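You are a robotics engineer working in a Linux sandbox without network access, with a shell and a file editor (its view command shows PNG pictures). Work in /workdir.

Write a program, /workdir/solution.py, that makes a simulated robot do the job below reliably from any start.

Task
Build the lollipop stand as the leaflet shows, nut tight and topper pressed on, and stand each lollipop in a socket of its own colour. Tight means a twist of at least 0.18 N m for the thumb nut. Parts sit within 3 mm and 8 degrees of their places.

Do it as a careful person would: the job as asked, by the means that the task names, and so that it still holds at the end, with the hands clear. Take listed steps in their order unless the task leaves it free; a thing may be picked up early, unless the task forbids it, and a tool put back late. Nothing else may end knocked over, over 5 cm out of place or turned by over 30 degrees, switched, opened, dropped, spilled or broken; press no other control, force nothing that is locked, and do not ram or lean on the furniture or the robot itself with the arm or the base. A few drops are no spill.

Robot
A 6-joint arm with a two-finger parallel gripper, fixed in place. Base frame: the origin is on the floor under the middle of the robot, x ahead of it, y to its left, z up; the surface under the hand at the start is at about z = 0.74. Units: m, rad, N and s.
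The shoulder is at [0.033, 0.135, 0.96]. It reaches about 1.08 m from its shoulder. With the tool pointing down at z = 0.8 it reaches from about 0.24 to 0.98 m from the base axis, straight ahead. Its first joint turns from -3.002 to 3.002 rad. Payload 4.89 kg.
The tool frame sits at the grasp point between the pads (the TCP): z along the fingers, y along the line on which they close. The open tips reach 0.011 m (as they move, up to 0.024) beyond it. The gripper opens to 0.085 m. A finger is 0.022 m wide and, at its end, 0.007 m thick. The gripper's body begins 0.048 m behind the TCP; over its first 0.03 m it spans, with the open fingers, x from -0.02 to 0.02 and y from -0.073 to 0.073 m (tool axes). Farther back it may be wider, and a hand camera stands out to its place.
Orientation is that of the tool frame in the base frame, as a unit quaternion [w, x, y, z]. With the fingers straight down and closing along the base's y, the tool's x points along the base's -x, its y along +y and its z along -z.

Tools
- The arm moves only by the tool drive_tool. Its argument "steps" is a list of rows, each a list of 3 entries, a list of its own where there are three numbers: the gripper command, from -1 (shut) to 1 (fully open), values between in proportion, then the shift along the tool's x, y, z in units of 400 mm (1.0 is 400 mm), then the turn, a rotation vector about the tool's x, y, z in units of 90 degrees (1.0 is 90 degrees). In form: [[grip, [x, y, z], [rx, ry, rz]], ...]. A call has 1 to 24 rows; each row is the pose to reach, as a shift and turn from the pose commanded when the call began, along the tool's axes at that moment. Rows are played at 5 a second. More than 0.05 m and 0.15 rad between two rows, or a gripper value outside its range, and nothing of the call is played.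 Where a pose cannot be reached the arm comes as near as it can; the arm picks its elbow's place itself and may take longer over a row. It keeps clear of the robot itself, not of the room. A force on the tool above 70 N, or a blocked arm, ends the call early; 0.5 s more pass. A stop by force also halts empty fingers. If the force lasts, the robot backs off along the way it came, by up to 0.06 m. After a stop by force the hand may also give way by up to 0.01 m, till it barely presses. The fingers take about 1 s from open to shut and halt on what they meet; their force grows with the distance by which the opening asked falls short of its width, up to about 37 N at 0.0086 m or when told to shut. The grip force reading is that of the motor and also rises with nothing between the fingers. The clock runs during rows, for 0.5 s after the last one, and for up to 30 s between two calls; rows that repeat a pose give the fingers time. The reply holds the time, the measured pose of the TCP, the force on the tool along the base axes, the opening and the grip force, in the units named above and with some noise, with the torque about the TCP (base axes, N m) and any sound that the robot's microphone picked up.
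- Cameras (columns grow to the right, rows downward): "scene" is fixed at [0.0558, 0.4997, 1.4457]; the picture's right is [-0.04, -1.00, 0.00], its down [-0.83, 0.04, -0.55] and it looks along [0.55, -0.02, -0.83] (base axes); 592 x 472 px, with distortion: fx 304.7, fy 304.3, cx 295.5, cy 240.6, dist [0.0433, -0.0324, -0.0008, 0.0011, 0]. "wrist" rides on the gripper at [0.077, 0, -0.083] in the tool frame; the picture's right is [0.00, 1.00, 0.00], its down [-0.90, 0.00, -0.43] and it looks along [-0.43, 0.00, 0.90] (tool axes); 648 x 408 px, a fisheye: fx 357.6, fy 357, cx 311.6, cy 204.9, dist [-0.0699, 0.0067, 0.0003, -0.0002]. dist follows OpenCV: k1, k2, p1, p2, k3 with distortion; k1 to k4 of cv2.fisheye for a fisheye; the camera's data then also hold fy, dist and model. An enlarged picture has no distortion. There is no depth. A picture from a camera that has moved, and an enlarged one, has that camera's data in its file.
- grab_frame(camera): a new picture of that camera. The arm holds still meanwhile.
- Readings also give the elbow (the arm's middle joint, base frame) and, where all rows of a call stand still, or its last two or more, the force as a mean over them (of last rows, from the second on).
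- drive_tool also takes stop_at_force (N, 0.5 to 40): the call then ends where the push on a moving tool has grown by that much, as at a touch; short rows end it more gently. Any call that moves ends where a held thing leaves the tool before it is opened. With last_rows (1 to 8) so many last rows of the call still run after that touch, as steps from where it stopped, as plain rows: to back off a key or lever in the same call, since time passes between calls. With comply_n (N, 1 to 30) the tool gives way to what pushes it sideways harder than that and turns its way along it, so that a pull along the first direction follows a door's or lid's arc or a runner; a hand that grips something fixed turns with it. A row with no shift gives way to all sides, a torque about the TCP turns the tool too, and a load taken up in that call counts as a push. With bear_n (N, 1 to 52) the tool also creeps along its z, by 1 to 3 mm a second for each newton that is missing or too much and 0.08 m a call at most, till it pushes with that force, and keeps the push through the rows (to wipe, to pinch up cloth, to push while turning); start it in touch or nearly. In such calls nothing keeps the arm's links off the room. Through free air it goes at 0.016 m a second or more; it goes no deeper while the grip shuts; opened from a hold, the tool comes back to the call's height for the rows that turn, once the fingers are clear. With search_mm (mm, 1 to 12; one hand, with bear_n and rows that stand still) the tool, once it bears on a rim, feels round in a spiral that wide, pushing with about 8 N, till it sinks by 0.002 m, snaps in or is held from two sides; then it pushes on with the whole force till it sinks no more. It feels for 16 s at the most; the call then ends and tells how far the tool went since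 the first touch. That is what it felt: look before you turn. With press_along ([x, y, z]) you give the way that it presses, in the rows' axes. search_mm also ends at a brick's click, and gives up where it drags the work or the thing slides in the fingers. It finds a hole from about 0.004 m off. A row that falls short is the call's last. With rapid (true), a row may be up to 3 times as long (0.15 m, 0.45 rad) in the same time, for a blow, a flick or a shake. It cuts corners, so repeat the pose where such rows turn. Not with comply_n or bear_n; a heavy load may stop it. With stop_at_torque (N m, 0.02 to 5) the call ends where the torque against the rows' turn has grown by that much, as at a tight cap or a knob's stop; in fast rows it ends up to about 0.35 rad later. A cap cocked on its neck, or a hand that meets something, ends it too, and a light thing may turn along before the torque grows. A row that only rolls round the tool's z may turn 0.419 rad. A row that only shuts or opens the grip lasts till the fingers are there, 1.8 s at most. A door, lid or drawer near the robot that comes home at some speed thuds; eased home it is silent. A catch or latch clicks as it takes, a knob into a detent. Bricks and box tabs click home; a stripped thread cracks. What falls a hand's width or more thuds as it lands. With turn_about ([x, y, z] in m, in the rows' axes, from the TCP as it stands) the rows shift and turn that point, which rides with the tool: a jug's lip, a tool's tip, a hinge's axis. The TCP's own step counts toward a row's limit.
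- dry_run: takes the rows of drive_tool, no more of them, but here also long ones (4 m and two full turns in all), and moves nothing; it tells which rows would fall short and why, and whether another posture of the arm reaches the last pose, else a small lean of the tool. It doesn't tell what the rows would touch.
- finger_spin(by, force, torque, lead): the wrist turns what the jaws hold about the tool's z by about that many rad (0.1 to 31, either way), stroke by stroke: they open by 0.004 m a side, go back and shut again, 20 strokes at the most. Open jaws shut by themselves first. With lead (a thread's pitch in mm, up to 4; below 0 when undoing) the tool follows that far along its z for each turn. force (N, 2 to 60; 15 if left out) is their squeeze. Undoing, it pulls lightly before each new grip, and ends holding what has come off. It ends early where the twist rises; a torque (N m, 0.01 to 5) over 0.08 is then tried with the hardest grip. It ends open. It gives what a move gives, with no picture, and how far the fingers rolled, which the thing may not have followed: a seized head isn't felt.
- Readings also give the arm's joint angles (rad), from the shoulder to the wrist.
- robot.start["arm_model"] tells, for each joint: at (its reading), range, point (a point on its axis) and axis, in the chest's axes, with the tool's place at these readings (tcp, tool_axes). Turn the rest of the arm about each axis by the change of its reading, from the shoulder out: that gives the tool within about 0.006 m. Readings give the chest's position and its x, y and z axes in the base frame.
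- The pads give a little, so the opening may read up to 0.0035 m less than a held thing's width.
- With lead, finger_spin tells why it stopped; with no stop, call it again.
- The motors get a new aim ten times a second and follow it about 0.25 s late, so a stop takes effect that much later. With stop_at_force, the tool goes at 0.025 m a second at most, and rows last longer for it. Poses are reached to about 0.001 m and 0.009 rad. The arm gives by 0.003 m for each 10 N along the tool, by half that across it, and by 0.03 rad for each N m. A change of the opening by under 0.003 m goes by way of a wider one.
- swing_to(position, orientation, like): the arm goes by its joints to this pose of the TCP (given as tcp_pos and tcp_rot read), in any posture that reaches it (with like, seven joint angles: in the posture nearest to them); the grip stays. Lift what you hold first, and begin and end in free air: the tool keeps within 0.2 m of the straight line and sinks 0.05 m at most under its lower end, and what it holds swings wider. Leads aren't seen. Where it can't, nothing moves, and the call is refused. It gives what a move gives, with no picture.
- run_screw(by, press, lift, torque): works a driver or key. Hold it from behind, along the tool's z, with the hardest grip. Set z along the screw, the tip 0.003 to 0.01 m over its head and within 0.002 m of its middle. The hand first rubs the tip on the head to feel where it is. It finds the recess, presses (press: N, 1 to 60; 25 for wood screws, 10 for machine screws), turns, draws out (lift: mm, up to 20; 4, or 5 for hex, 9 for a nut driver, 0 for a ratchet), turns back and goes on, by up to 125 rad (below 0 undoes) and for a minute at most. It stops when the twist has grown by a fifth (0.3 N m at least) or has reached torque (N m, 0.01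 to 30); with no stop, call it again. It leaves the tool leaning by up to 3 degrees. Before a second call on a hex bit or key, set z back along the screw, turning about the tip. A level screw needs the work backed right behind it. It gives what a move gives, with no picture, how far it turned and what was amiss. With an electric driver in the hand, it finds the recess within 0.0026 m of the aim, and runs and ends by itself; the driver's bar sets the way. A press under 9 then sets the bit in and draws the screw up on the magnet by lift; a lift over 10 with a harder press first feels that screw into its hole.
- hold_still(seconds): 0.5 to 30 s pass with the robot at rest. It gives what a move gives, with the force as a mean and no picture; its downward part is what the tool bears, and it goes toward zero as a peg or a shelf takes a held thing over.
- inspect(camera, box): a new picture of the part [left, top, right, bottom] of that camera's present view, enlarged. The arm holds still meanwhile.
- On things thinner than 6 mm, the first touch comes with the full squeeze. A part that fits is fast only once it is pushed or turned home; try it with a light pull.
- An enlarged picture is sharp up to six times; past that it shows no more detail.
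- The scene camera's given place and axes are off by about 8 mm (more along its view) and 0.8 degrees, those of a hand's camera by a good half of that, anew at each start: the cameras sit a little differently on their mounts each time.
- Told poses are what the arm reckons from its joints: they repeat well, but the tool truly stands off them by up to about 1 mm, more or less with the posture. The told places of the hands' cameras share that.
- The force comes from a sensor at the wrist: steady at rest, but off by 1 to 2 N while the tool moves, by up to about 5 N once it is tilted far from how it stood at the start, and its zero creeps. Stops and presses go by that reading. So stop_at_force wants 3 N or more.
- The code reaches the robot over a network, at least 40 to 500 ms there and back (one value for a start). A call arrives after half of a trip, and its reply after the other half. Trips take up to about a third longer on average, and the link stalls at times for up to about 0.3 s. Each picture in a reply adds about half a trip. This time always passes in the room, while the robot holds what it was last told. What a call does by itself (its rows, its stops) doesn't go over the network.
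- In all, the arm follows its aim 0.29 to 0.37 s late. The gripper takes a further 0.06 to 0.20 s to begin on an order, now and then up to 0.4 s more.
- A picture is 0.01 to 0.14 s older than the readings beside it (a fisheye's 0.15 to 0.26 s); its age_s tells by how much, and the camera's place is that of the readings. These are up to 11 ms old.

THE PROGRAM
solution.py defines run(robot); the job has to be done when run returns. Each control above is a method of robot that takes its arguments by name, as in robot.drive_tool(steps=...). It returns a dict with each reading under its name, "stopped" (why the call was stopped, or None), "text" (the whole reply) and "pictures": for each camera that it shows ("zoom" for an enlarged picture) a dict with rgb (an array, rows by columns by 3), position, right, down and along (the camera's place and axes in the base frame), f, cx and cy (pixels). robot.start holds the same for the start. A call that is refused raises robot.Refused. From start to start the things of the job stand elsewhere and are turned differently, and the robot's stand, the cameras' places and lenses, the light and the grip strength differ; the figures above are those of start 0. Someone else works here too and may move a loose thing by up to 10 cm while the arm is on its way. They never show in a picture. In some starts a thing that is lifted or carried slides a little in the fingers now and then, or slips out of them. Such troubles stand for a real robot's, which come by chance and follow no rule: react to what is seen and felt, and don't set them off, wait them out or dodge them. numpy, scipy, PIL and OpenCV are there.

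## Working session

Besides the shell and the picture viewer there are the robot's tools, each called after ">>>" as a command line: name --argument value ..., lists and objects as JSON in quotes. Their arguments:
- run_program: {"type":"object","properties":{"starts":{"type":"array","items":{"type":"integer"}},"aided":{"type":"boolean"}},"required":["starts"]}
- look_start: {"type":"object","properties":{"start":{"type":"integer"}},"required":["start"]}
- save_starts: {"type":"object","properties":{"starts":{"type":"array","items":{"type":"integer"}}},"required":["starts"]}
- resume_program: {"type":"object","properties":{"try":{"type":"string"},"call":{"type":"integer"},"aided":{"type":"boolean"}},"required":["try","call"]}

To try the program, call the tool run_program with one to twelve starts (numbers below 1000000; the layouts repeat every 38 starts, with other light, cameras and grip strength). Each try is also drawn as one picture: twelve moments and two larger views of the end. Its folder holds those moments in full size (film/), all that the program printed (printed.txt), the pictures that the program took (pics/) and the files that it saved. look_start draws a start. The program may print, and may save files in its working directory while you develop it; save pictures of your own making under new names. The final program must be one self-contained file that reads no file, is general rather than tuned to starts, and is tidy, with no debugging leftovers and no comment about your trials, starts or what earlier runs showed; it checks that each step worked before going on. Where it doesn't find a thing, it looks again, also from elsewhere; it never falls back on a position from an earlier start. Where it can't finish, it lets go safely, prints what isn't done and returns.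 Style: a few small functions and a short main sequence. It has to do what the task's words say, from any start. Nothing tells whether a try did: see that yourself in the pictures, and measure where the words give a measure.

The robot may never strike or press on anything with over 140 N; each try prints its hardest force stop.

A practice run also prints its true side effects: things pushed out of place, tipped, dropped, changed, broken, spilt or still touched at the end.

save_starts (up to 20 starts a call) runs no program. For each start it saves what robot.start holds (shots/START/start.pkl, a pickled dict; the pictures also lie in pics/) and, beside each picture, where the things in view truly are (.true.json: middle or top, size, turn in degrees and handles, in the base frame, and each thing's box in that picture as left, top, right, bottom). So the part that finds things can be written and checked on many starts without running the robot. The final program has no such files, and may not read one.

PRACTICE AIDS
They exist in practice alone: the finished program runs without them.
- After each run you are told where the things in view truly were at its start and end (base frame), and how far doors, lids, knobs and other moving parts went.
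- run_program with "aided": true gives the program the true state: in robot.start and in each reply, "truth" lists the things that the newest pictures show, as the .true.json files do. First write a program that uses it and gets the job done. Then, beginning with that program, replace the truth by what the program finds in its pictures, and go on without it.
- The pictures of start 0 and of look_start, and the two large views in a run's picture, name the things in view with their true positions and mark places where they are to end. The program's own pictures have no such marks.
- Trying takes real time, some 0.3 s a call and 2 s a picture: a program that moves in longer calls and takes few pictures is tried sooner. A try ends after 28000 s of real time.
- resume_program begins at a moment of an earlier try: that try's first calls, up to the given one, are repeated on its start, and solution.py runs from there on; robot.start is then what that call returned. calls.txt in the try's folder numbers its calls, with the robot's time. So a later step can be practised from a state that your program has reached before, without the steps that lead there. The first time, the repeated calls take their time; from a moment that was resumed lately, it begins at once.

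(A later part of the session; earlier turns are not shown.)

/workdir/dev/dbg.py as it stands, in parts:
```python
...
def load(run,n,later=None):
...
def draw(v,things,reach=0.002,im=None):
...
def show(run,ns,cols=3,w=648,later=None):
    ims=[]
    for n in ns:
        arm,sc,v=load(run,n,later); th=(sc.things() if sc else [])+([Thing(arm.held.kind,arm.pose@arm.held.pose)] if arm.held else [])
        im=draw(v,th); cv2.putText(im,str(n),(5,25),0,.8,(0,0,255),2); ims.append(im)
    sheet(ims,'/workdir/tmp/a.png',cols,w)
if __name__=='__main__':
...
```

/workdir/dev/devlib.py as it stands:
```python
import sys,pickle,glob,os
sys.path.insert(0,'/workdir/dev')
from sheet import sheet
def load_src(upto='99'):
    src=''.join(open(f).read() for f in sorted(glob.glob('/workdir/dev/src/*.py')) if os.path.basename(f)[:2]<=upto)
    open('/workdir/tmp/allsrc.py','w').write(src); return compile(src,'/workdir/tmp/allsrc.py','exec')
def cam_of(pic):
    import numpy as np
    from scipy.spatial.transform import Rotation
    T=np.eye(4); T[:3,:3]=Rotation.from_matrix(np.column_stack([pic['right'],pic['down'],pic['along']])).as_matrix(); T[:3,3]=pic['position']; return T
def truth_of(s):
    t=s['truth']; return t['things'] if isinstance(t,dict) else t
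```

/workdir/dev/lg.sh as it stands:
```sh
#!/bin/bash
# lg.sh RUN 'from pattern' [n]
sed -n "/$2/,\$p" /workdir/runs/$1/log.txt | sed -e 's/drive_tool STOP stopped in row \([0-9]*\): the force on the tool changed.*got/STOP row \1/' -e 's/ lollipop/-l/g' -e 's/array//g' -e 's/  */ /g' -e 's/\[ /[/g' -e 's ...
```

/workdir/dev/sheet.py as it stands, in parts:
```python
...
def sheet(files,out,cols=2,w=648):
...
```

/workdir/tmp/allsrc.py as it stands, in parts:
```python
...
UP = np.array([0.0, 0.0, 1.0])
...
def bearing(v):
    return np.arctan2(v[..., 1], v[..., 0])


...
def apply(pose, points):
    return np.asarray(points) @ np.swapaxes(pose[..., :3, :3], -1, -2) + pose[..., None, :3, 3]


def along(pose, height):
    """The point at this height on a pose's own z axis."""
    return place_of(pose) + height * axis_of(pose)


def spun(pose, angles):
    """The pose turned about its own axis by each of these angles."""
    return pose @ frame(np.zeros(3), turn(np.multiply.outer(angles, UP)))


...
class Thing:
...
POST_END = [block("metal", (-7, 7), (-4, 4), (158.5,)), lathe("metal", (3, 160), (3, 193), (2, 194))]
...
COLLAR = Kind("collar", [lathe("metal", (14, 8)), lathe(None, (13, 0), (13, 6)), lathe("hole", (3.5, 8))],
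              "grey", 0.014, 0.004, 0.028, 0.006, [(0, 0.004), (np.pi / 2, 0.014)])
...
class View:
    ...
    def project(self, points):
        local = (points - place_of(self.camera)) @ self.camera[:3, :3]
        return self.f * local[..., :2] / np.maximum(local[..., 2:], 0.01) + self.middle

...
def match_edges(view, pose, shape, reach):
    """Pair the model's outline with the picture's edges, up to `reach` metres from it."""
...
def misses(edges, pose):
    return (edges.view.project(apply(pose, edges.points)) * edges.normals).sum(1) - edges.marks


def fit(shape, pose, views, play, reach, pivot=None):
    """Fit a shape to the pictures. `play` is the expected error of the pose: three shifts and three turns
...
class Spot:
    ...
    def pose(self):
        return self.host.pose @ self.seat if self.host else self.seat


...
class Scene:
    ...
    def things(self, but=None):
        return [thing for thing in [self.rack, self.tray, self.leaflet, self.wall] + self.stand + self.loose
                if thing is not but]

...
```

```bash
cd /workdir/dev; ./lg.sh 025_start7 'PICK collar' 75 | grep -v -E 'shows|find_stand'
```

```text
[88 199] PICK collar [108. 975. 744.] tilt 0 goals 1
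[90 203] #29 confirm collar s 1.00 moved [1.2 1.4 0.4] tilt 0
[91 205] grasp cost 1.1 gap 46 lean [20. -0.] tool tilt 20
[95 212] #30 hold s [0.91] grip [3.3 0.6 23.3] lean [20.3 -0.2] tip moved [-0.3 -0.2 -0.1] w 26.8
[97 217] #31 hold s [1.0] grip [3. 0.4 23.1] lean [20.4 -0.4] tip moved [-0.4 -0.2 -0.2] w 26.8
[97 217] host foot [-0.3 -0.5 -0.1] turn [0. -0. 0.1] s [0.71, 0.85]
[99 223] drive_tool STOP stopped in row 15 F [-2.4, 1.6, -2.6] z 0.941 w 0.0056 
[99 223] ?? MISSED foot short 11.8 raised 0.0 side [0.1 0.6] collar
[100 225] drive_tool STOP stopped in row 4: the held thing left the tool; the commanded pose is now the measured one F [-0.9, -1.0, -1.2] z 0.9915 w 0.0 
[100 225] !! TROUBLE the collar slipped out of the fingers
[101 225] drive_tool STOP stopped in row 1: the held thing left the tool; the commanded pose is now the measured one F [-1.1, -1.2, 0.1] z 0.9917 w 0.0 
[101 225] !! TROUBLE stopped in row 1: the held thing left the tool; the commanded pose is now the measured one
[112 245] #36 observe: gone [] new [('collar', ([493., 270., 744.]), 0.56)]
[114 254] #37 confirm collar s 0.35 moved [-0.8 -1.7 0. ] tilt 1
[114 254] !! TROUBLE the collar is not where it was
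[126 276] #42 observe: gone [] new [('collar', ([643., 349., 744.]), 0.6)]
[128 283] #43 confirm collar s 0.08 moved [0.6 -1.6 -0. ] tilt 0
[128 283] !! TROUBLE the collar is not where it was
[140 305] #48 observe: gone [] new [('collar', ([504., 394., 744.]), 0.59)]
[142 312] #49 confirm collar s 0.20 moved [-0.3 2.8 0. ] tilt 0
[142 312] #49 observe: gone [] new [('collar', ([636., 354., 744.]), 0.68)]
[142 312] !! TROUBLE the collar is not where it was
[156 341] #55 confirm collar s 0.12 moved [-0.8 0.1 -0. ] tilt 0
[156 341] !! TROUBLE the collar is not where it was
[168 363] #60 observe: gone [] new [('collar', ([504., 394., 744.]), 0.56)]
[170 370] #61 confirm collar s 0.12 moved [-0.4 -0.1 -0. ] tilt 0
[170 370] !! TROUBLE the collar is not where it was
[182 392] PICK thumb nut [53. 935. 749.] tilt 0 goals 1
[184 400] #67 confirm thumb nut s 0.24 moved [0.1 0.8 0. ] tilt 0
[184 400] !! TROUBLE the thumb nut is not where it was
[196 425] #72 observe: gone [] new [('thumb nut', ([52., 932., 749.]), 0.82)]
[196 425] PICK thumb nut [52. 932. 749.] tilt 0 goals 1
[198 433] #73 confirm thumb nut s 0.25 moved [0.8 3.8 0. ] tilt 0
[198 433] !! TROUBLE the thumb nut is not where it was
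[211 459] #78 observe: gone [] new [('thumb nut', ([52., 932., 749.]), 0.81)]
[211 459] PICK thumb nut [52. 932. 749.] tilt 0 goals 1
[213 466] #79 confirm thumb nut s 0.23 moved [0.7 3.7 0. ] tilt 0
[213 466] !! TROUBLE the thumb nut is not where it was
[226 493] #84 observe: gone [] new [('thumb nut', ([52., 932., 749.]), 0.81)]
[226 493] PICK thumb nut [52. 932. 749.] tilt 0 goals 1
[228 500] #85 confirm thumb nut s 0.25 moved [1. 3.6 0. ] tilt 0
[228 500] !! TROUBLE the thumb nut is not where it was
[241 526] #90 observe: gone [] new [('thumb nut', ([52., 932., 749.]), 0.81)]
[241 526] PICK thumb nut [52. 932. 749.] tilt 0 goals 1
[243 533] #91 confirm thumb nut s 0.25 moved [1.3 3.4 0. ] tilt 0
[243 533] !! TROUBLE the thumb nut is not where it was
[262 572] #99 observe: gone [] new [('thumb nut', ([52., 935., 749.]), 1.0)]
[262 572] PICK thumb nut [52. 935. 749.] tilt 0 goals 1
[264 577] #100 confirm thumb nut s 1.00 moved [-0. 0. 0.2] tilt 0
[265 579] grasp cost 0.5 gap 48 lean [20. 0.] tool tilt 20
[269 586] #101 hold s [1.0] grip [2.9 -0.3 17.8] lean [20.1 0.1] tip moved [0.4 -0.2 -0.9] w 30.0
[271 591] #102 hold s [1.0] grip [2.9 -0. 17.7] lean [20.3 -0. ] tip moved [-0. 0.2 -0.1] w 30.0
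[271 591] host foot [-0.9 -0. 0.2] turn [-0. -0. 0.] s [0.72, 0.83]
[273 596] drive_tool STOP stopped in row 17 F [-1.1, -0.9, 0.2] z 0.9415 w 0.03 
[273 596] lower on foot short 0.5 raised 0.0 side [-0.6 -0.5] thumb nut
[276 600] #103 left thumb nut at goal
[279 671] finger_spin F [0.2, -0.6, -0.6] z 0.9372 w 0.0448 clock: 671.1
[280 733] finger_spin F [-0.2, -0.8, -0.2] z 0.9349 w 0.0444 clock: 733.2
[281 770] finger_spin STOP the twist at the wrist rose to the torque asked for F [-0.1, -0.5, -0.7] z 0.9348 w 0.0444 clock: 770.6
[281 770] Traceback (most recent call last):
 File "solution.py", line 1910, in _
 old(robot)
```

```bash
cd /workdir/dev; grep -A14 -m1 'PICK collar' ../runs/025_start10/log.txt | cut -c1-150; grep -E 'confirm collar|new \[\(.collar' ../runs/025_start10/log.txt | cut -c1-110 | head -8; cat > t_mix.py <<'EOF'
from dbg import *
ims=[]
for a in sys.argv[1:]:
    run,n,*later=a.split(':'); arm,sc,v=load(run,int(n),int(later[0]) if later else None)
    th=([t for t in sc.things()] if sc else [])+([Thing(arm.held.kind,arm.pose@arm.held.pose)] if arm.held else [])
    im=draw(v,th); cv2.putText(im,a[4:],(5,25),0,.8,(0,0,255),2); ims.append(im)
sheet(ims,'/workdir/tmp/a.png',3,648 if len(ims)<=3 else 600)
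EOF
python3 t_mix.py 025_start7:67 025_start7:73 025_start7:31 025_start7:37 025_start10:46 025_start10:19
```

```text
[ 166  402.9]   #45 confirm collar s 0.00 moved [0. 0. 0.] tilt 0
[ 177  426.7]   #50 observe: gone [] new [('collar', array([564., 311., 744.]), 0.55)]
[ 179  434.6]   #51 confirm collar s 0.28 moved [0.1 0.2 0. ] tilt 0
[ 179  434.6]   #51 observe: gone [] new [('collar', array([652., 228., 744.]), 0.72)]
[ 193  467.2]   #57 confirm collar s 0.20 moved [-2.5 -1.6 -0. ] tilt 0
[ 193  467.2]   #57 observe: gone [] new [('collar', array([555., 325., 744.]), np.float64(0.42))]
[ 207  500.7]   #63 confirm collar s 0.32 moved [-0.8 -1.1 -0. ] tilt 0
[ 207  500.7]   #63 observe: gone [] new [('collar', array([652., 228., 744.]), 0.53)]
```

View /workdir/tmp/a.png

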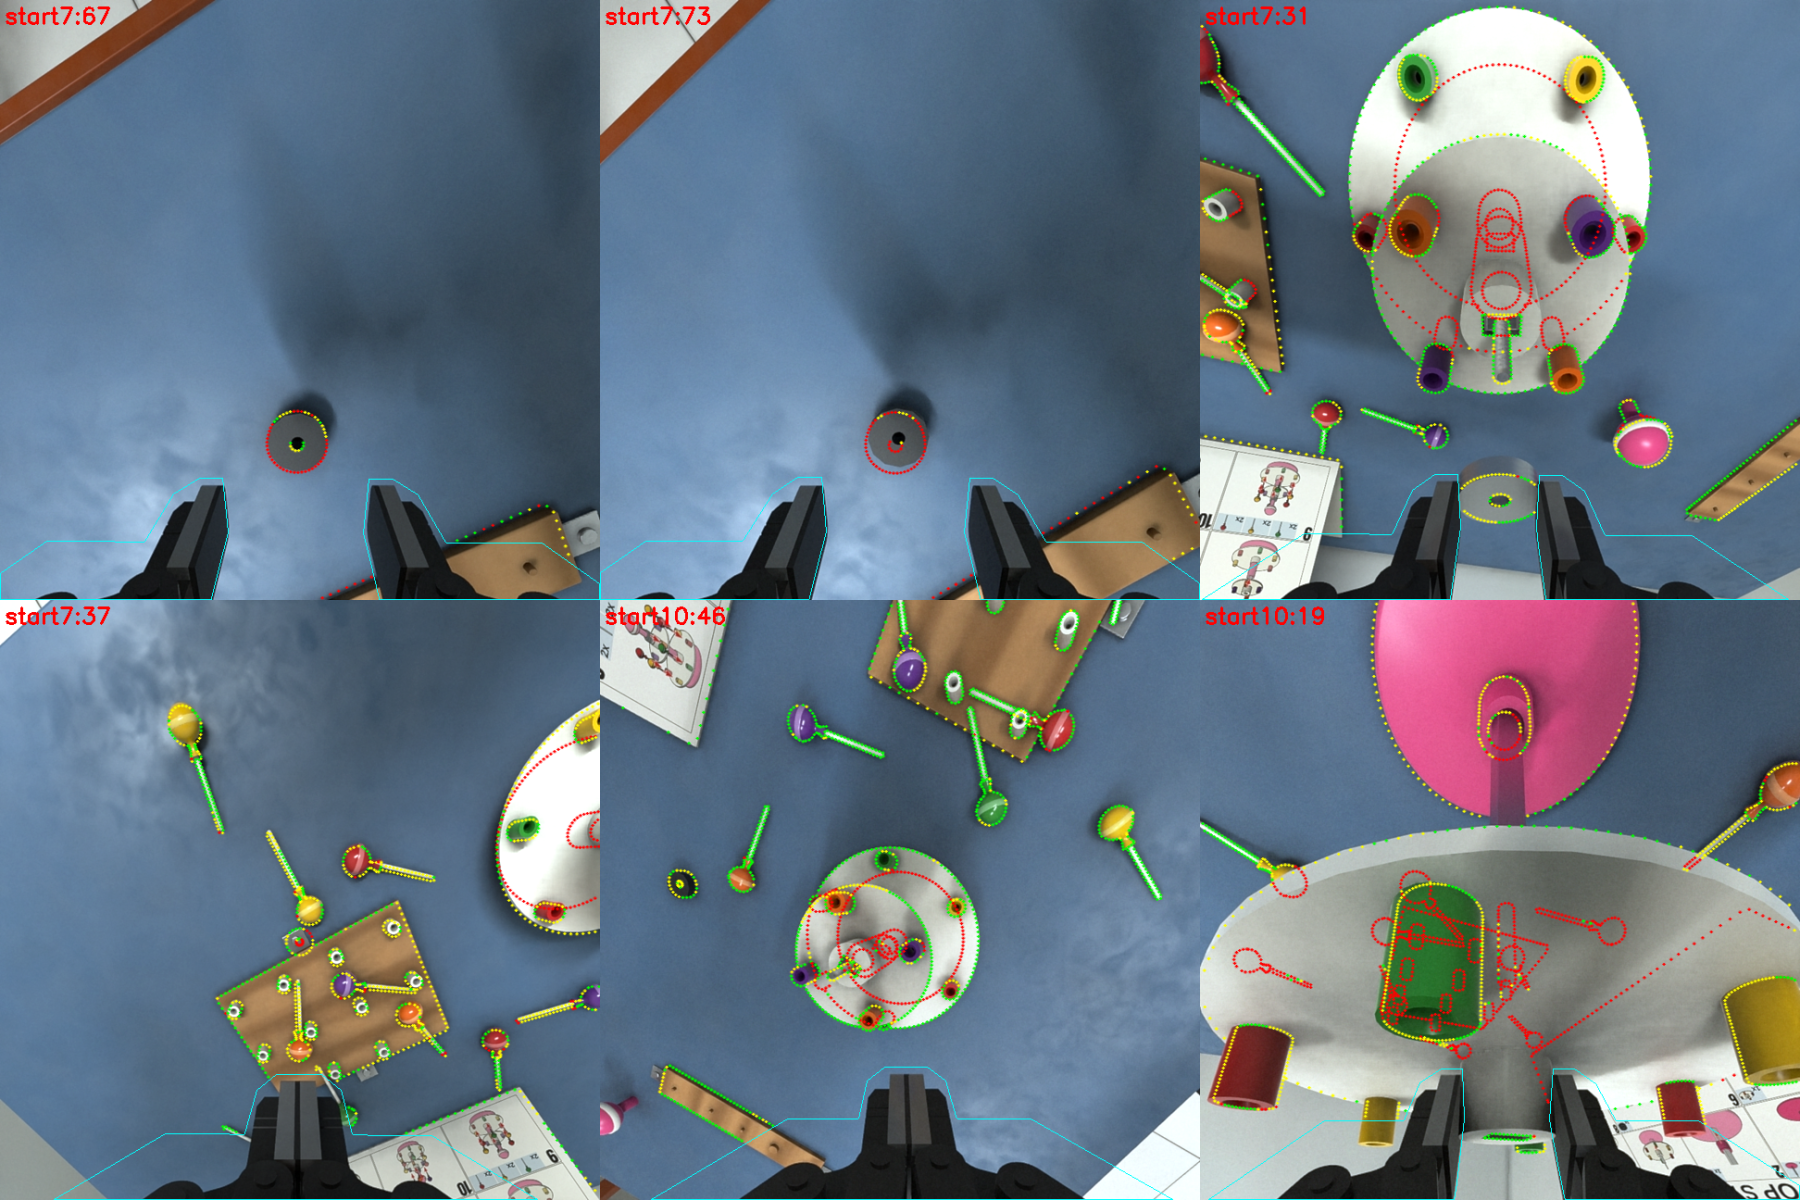

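```bash
cd /workdir/dev; grep -E 'shows collar|find_stand|scene:' ../runs/025_start7/log.txt | cut -c1-120 | head -16; grep -h 'scene:' ../runs/02[35]*/log.txt | cut -c15-120; cat > t_post2.py <<'EOF'
from dbg import *
run=sys.argv[1]; n=int(sys.argv[2]); later=max(n,13)
arm,sc,v=load(run,n,later); views=[load(run,m,later)[2] for m in range(n-4,n+1)]
foot=sc.foot; ims=[]
print([(round(float(np.degrees(bearing(p[:3,0]))),1),round(s,2)) for p,s in (fit(POST_END,q,views,(0.0005, 0.0005, 0.0005, 1e-6, 1e-6, 0.2), 0.003) for q in spun(foot.pose,np.radians(np.arange(0,180,15))))])
for v in views:
    c=v.project(along(foot.pose,0.165)); k=5
    im=np.clip(v.rgb*(110/v.level),0,255).astype('u1')[:,:,::-1]
    M=np.float32([[k,0,200-k*c[0]],[0,k,200-k*c[1]]]); im=cv2.warpAffine(im,M,(400,400),flags=cv2.INTER_CUBIC)
    e=match_edges(v,foot.pose,POST_END if len(sys.argv)<4 else [p._replace(points=p.points+0.16*UP) for p in COLLAR.shape],0.001); p=v.project(apply(foot.pose,e.points)); m=misses(e,foot.pose)
    for q,cl,x,nn in zip(p,e.clear,m,e.normals):
        cv2.circle(im,tuple(((q-c)*k+200).round().astype(int)),2,(0,255,0) if cl and abs(x)<1.2 else (0,255,255) if cl else (0,0,255),-1)
    ims.append(im)
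sheet(ims,sys.argv[4] if len(sys.argv)>4 else '/workdir/tmp/a.png',5,400)
EOF
python3 t_post2.py 025_start10 5; cp ../tmp/a.png ../tmp/a1.png; python3 t_post2.py 025_start7 36 c ../tmp/a2.png >/dev/null;  python3 -c "
import cv2,numpy as np
cv2.imwrite('/workdir/tmp/a.png',np.vstack([cv2.imread('/workdir/tmp/a1.png'),cv2.imread('/workdir/tmp/a2.png')]))"
```

```text
[  25   44.0] scene: foot [294.2 442.7 738.8] yaw 152.2 0.78 fixtures [0.63, 0.51, 0.47] loose 17 [('orange lollipop', 0
[ 112  245.4]   #36 find_stand [0.03, 0.73, 0.93, 0.78] [(array([25.1, 45.4, -0.3]), 16.4), (array([24.4, 45.5, -0.2]), 
[ 126  276.4]   #42 find_stand [0.81, 0.93, 0.76] [(array([-0.2, -0. ,  0.1]), 0.1), (array([ 0. , -0. ,  0.3]), 0.0), (
[ 140  305.7]   #48 find_stand [0.82, 0.94, 0.77] [(array([0. , 0.2, 0.1]), 0.1), (array([-0.1,  0.1,  0.2]), -0.1), (ar
[ 154  335.0]   #54 find_stand [0.83, 0.94, 0.77] [(array([ 0., -0., -0.]), 0.1), (array([ 0.1, -0. , -0.1]), 0.0), (arr
[ 168  363.7]   #60 find_stand [0.82, 0.93, 0.77] [(array([ 0. , -0. , -0.1]), 0.1), (array([ 0. , -0.1, -0.1]), 0.0), (
[ 182  392.8]   #66 find_stand [0.83, 0.94, 0.77] [(array([-0. , -0.1,  0.2]), -0.0), (array([-0.1, -0.1,  0.3]), -0.1),
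[ 196  425.9]   #72 find_stand [0.87, 0.95, 0.85] [(array([-0. ,  0. , -0.1]), 0.1), (array([ 0.1,  0.1, -0.2]), 0.0), (
[ 211  459.6]   #78 find_stand [0.86, 0.94, 0.84] [(array([-0.1, -0. , -0. ]), 0.1), (array([-0.1,  0. ,  0.1]), 0.0), (
[ 226  493.0]   #84 find_stand [0.83, 0.93, 0.81] [(array([-0. ,  0.1, -0.1]), 0.1), (array([-0. ,  0.1, -0.1]), 0.0), (
[ 241  526.3]   #90 find_stand [0.86, 0.94, 0.83] [(array([ 0.1, -0.1,  0.1]), 0.0), (array([ 0.2, -0.2,  0.1]), -0.0), 
[ 256  559.6]   #96 find_stand [0.87, 0.94, 0.84] [(array([ 0.1,  0.2, -0.2]), 0.1), (array([ 0.1,  0.2, -0.1]), 0.0), (
scene: foot [452.2 400.9 738.2] yaw 127.9 0.74 fixtures [0.76, 0.5, 0.69] loose 17 [] fix [-3.2  1.5 -8.5]
scene: foot [448.1 306.2 739. ] yaw 59.5 0.74 fixtures [0.75, 0.63, 0.6] loose 17 [] fix [-4.6 -3.8 -6.1] 
scene: foot [546.9 500.3 739.6] yaw 110.5 0.73 fixtures [0.81, 0.71, 0.61] loose 17 [('collar', 0.57)] fix
scene: foot [446.  339.2 740.3] yaw 149.5 0.74 fixtures [0.69, 0.7, 0.56] loose 17 [('purple lollipop', 0.
scene: foot [379.4 466.9 740.7] yaw 166.8 0.67 fixtures [0.81, 0.72, 0.56] loose 17 [] fix [ 1.9 -1.  -3.5
scene: foot [415.7 474.5 741.4] yaw 46.5 0.5 fixtures [0.77, 0.59, 0.51] loose 15 [] fix [-3.3  1.  -4.6] 
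scene: foot [546.8 500.3 739.6] yaw 106.7 0.73 fixtures [0.81, 0.72, 0.58] loose 17 [('collar', 0.57)] fix
scene: foot [446.1 339.2 739.9] yaw 146.4 0.72 fixtures [0.67, 0.71, 0.57] loose 17 [('purple lollipop', 0
scene: foot [294.2 442.7 738.8] yaw 152.2 0.78 fixtures [0.63, 0.51, 0.47] loose 17 [('orange lollipop', 0
scene: foot [ 665.4 -159.5  741.3] yaw -1.4 0.55 fixtures [0.71, 0.68, 0.51] loose 17 [('green lollipop', 
[(46.6, 0.54), (57.2, 0.51), (74.5, 0.45), (91.6, 0.42), (103.4, 0.39), (121.9, 0.27), (137.0, 0.33), (154.1, 0.31), (169.4, 0.41), (-176.4, 0.49), (-160.4, 0.47), (-141.4, 0.58)]
```

View /workdir/tmp/a.png

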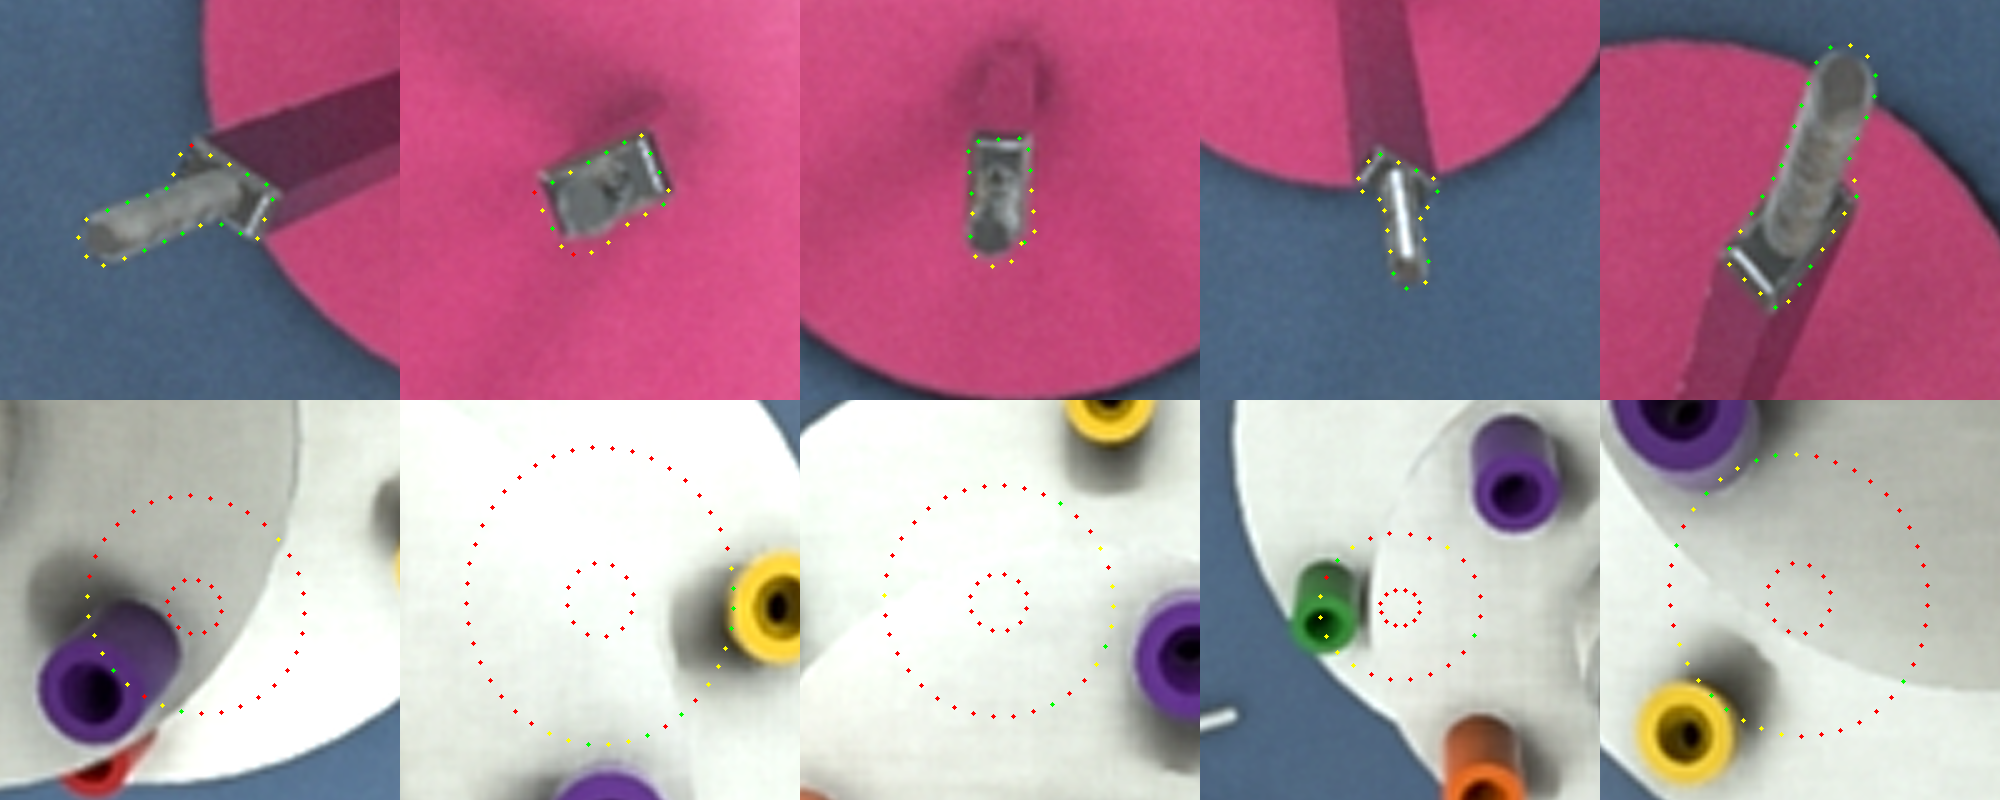

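```bash
cd /workdir; wc -l dev/src/*.py; ls dev; ls runs | tail -20
```

```text
  121 dev/src/00_head.py
  200 dev/src/10_models.py
  193 dev/src/20_vision.py
  249 dev/src/30_detect.py
  234 dev/src/40_plan.py
  118 dev/src/50_arm.py
  210 dev/src/55_scene.py
  382 dev/src/60_job.py
 1707 total
build.sh
colors.py
dbg.py
devlib.py
edit.py
lg.sh
ortho_scene.py
p2.py
probe_head.py
probe_kin.py
probe_lib.py
sheet.py
src
sum.sh
t_cal.py
t_cal2.py
t_cmd.py
t_conv.py
t_det.py
t_dims.py
t_dims2.py
t_foot.py
t_hand.py
t_hold.py
t_mix.py
t_plan.py
t_post.py
t_post2.py
t_raw.py
t_reach.py
t_s2.py
t_shows.py
t_shows2.py
t_sight.py
t_sock.py
t_sock2.py
t_sock3.py
t_sock4.py
t_tip2.py
t_tipall.py
t_tips.py
t_trap.py
t_x.py
x_debug.py
x_probe.py
x_survey.py
015_start35
015_start5
016_start2
017_start2
018_start2
019_start1
020_start1
021_start1
022_start1
023_start1
023_start2
023_start29
023_start35
023_start6
024_start1
025_start10
025_start29
025_start35
025_start7
025_start8
```

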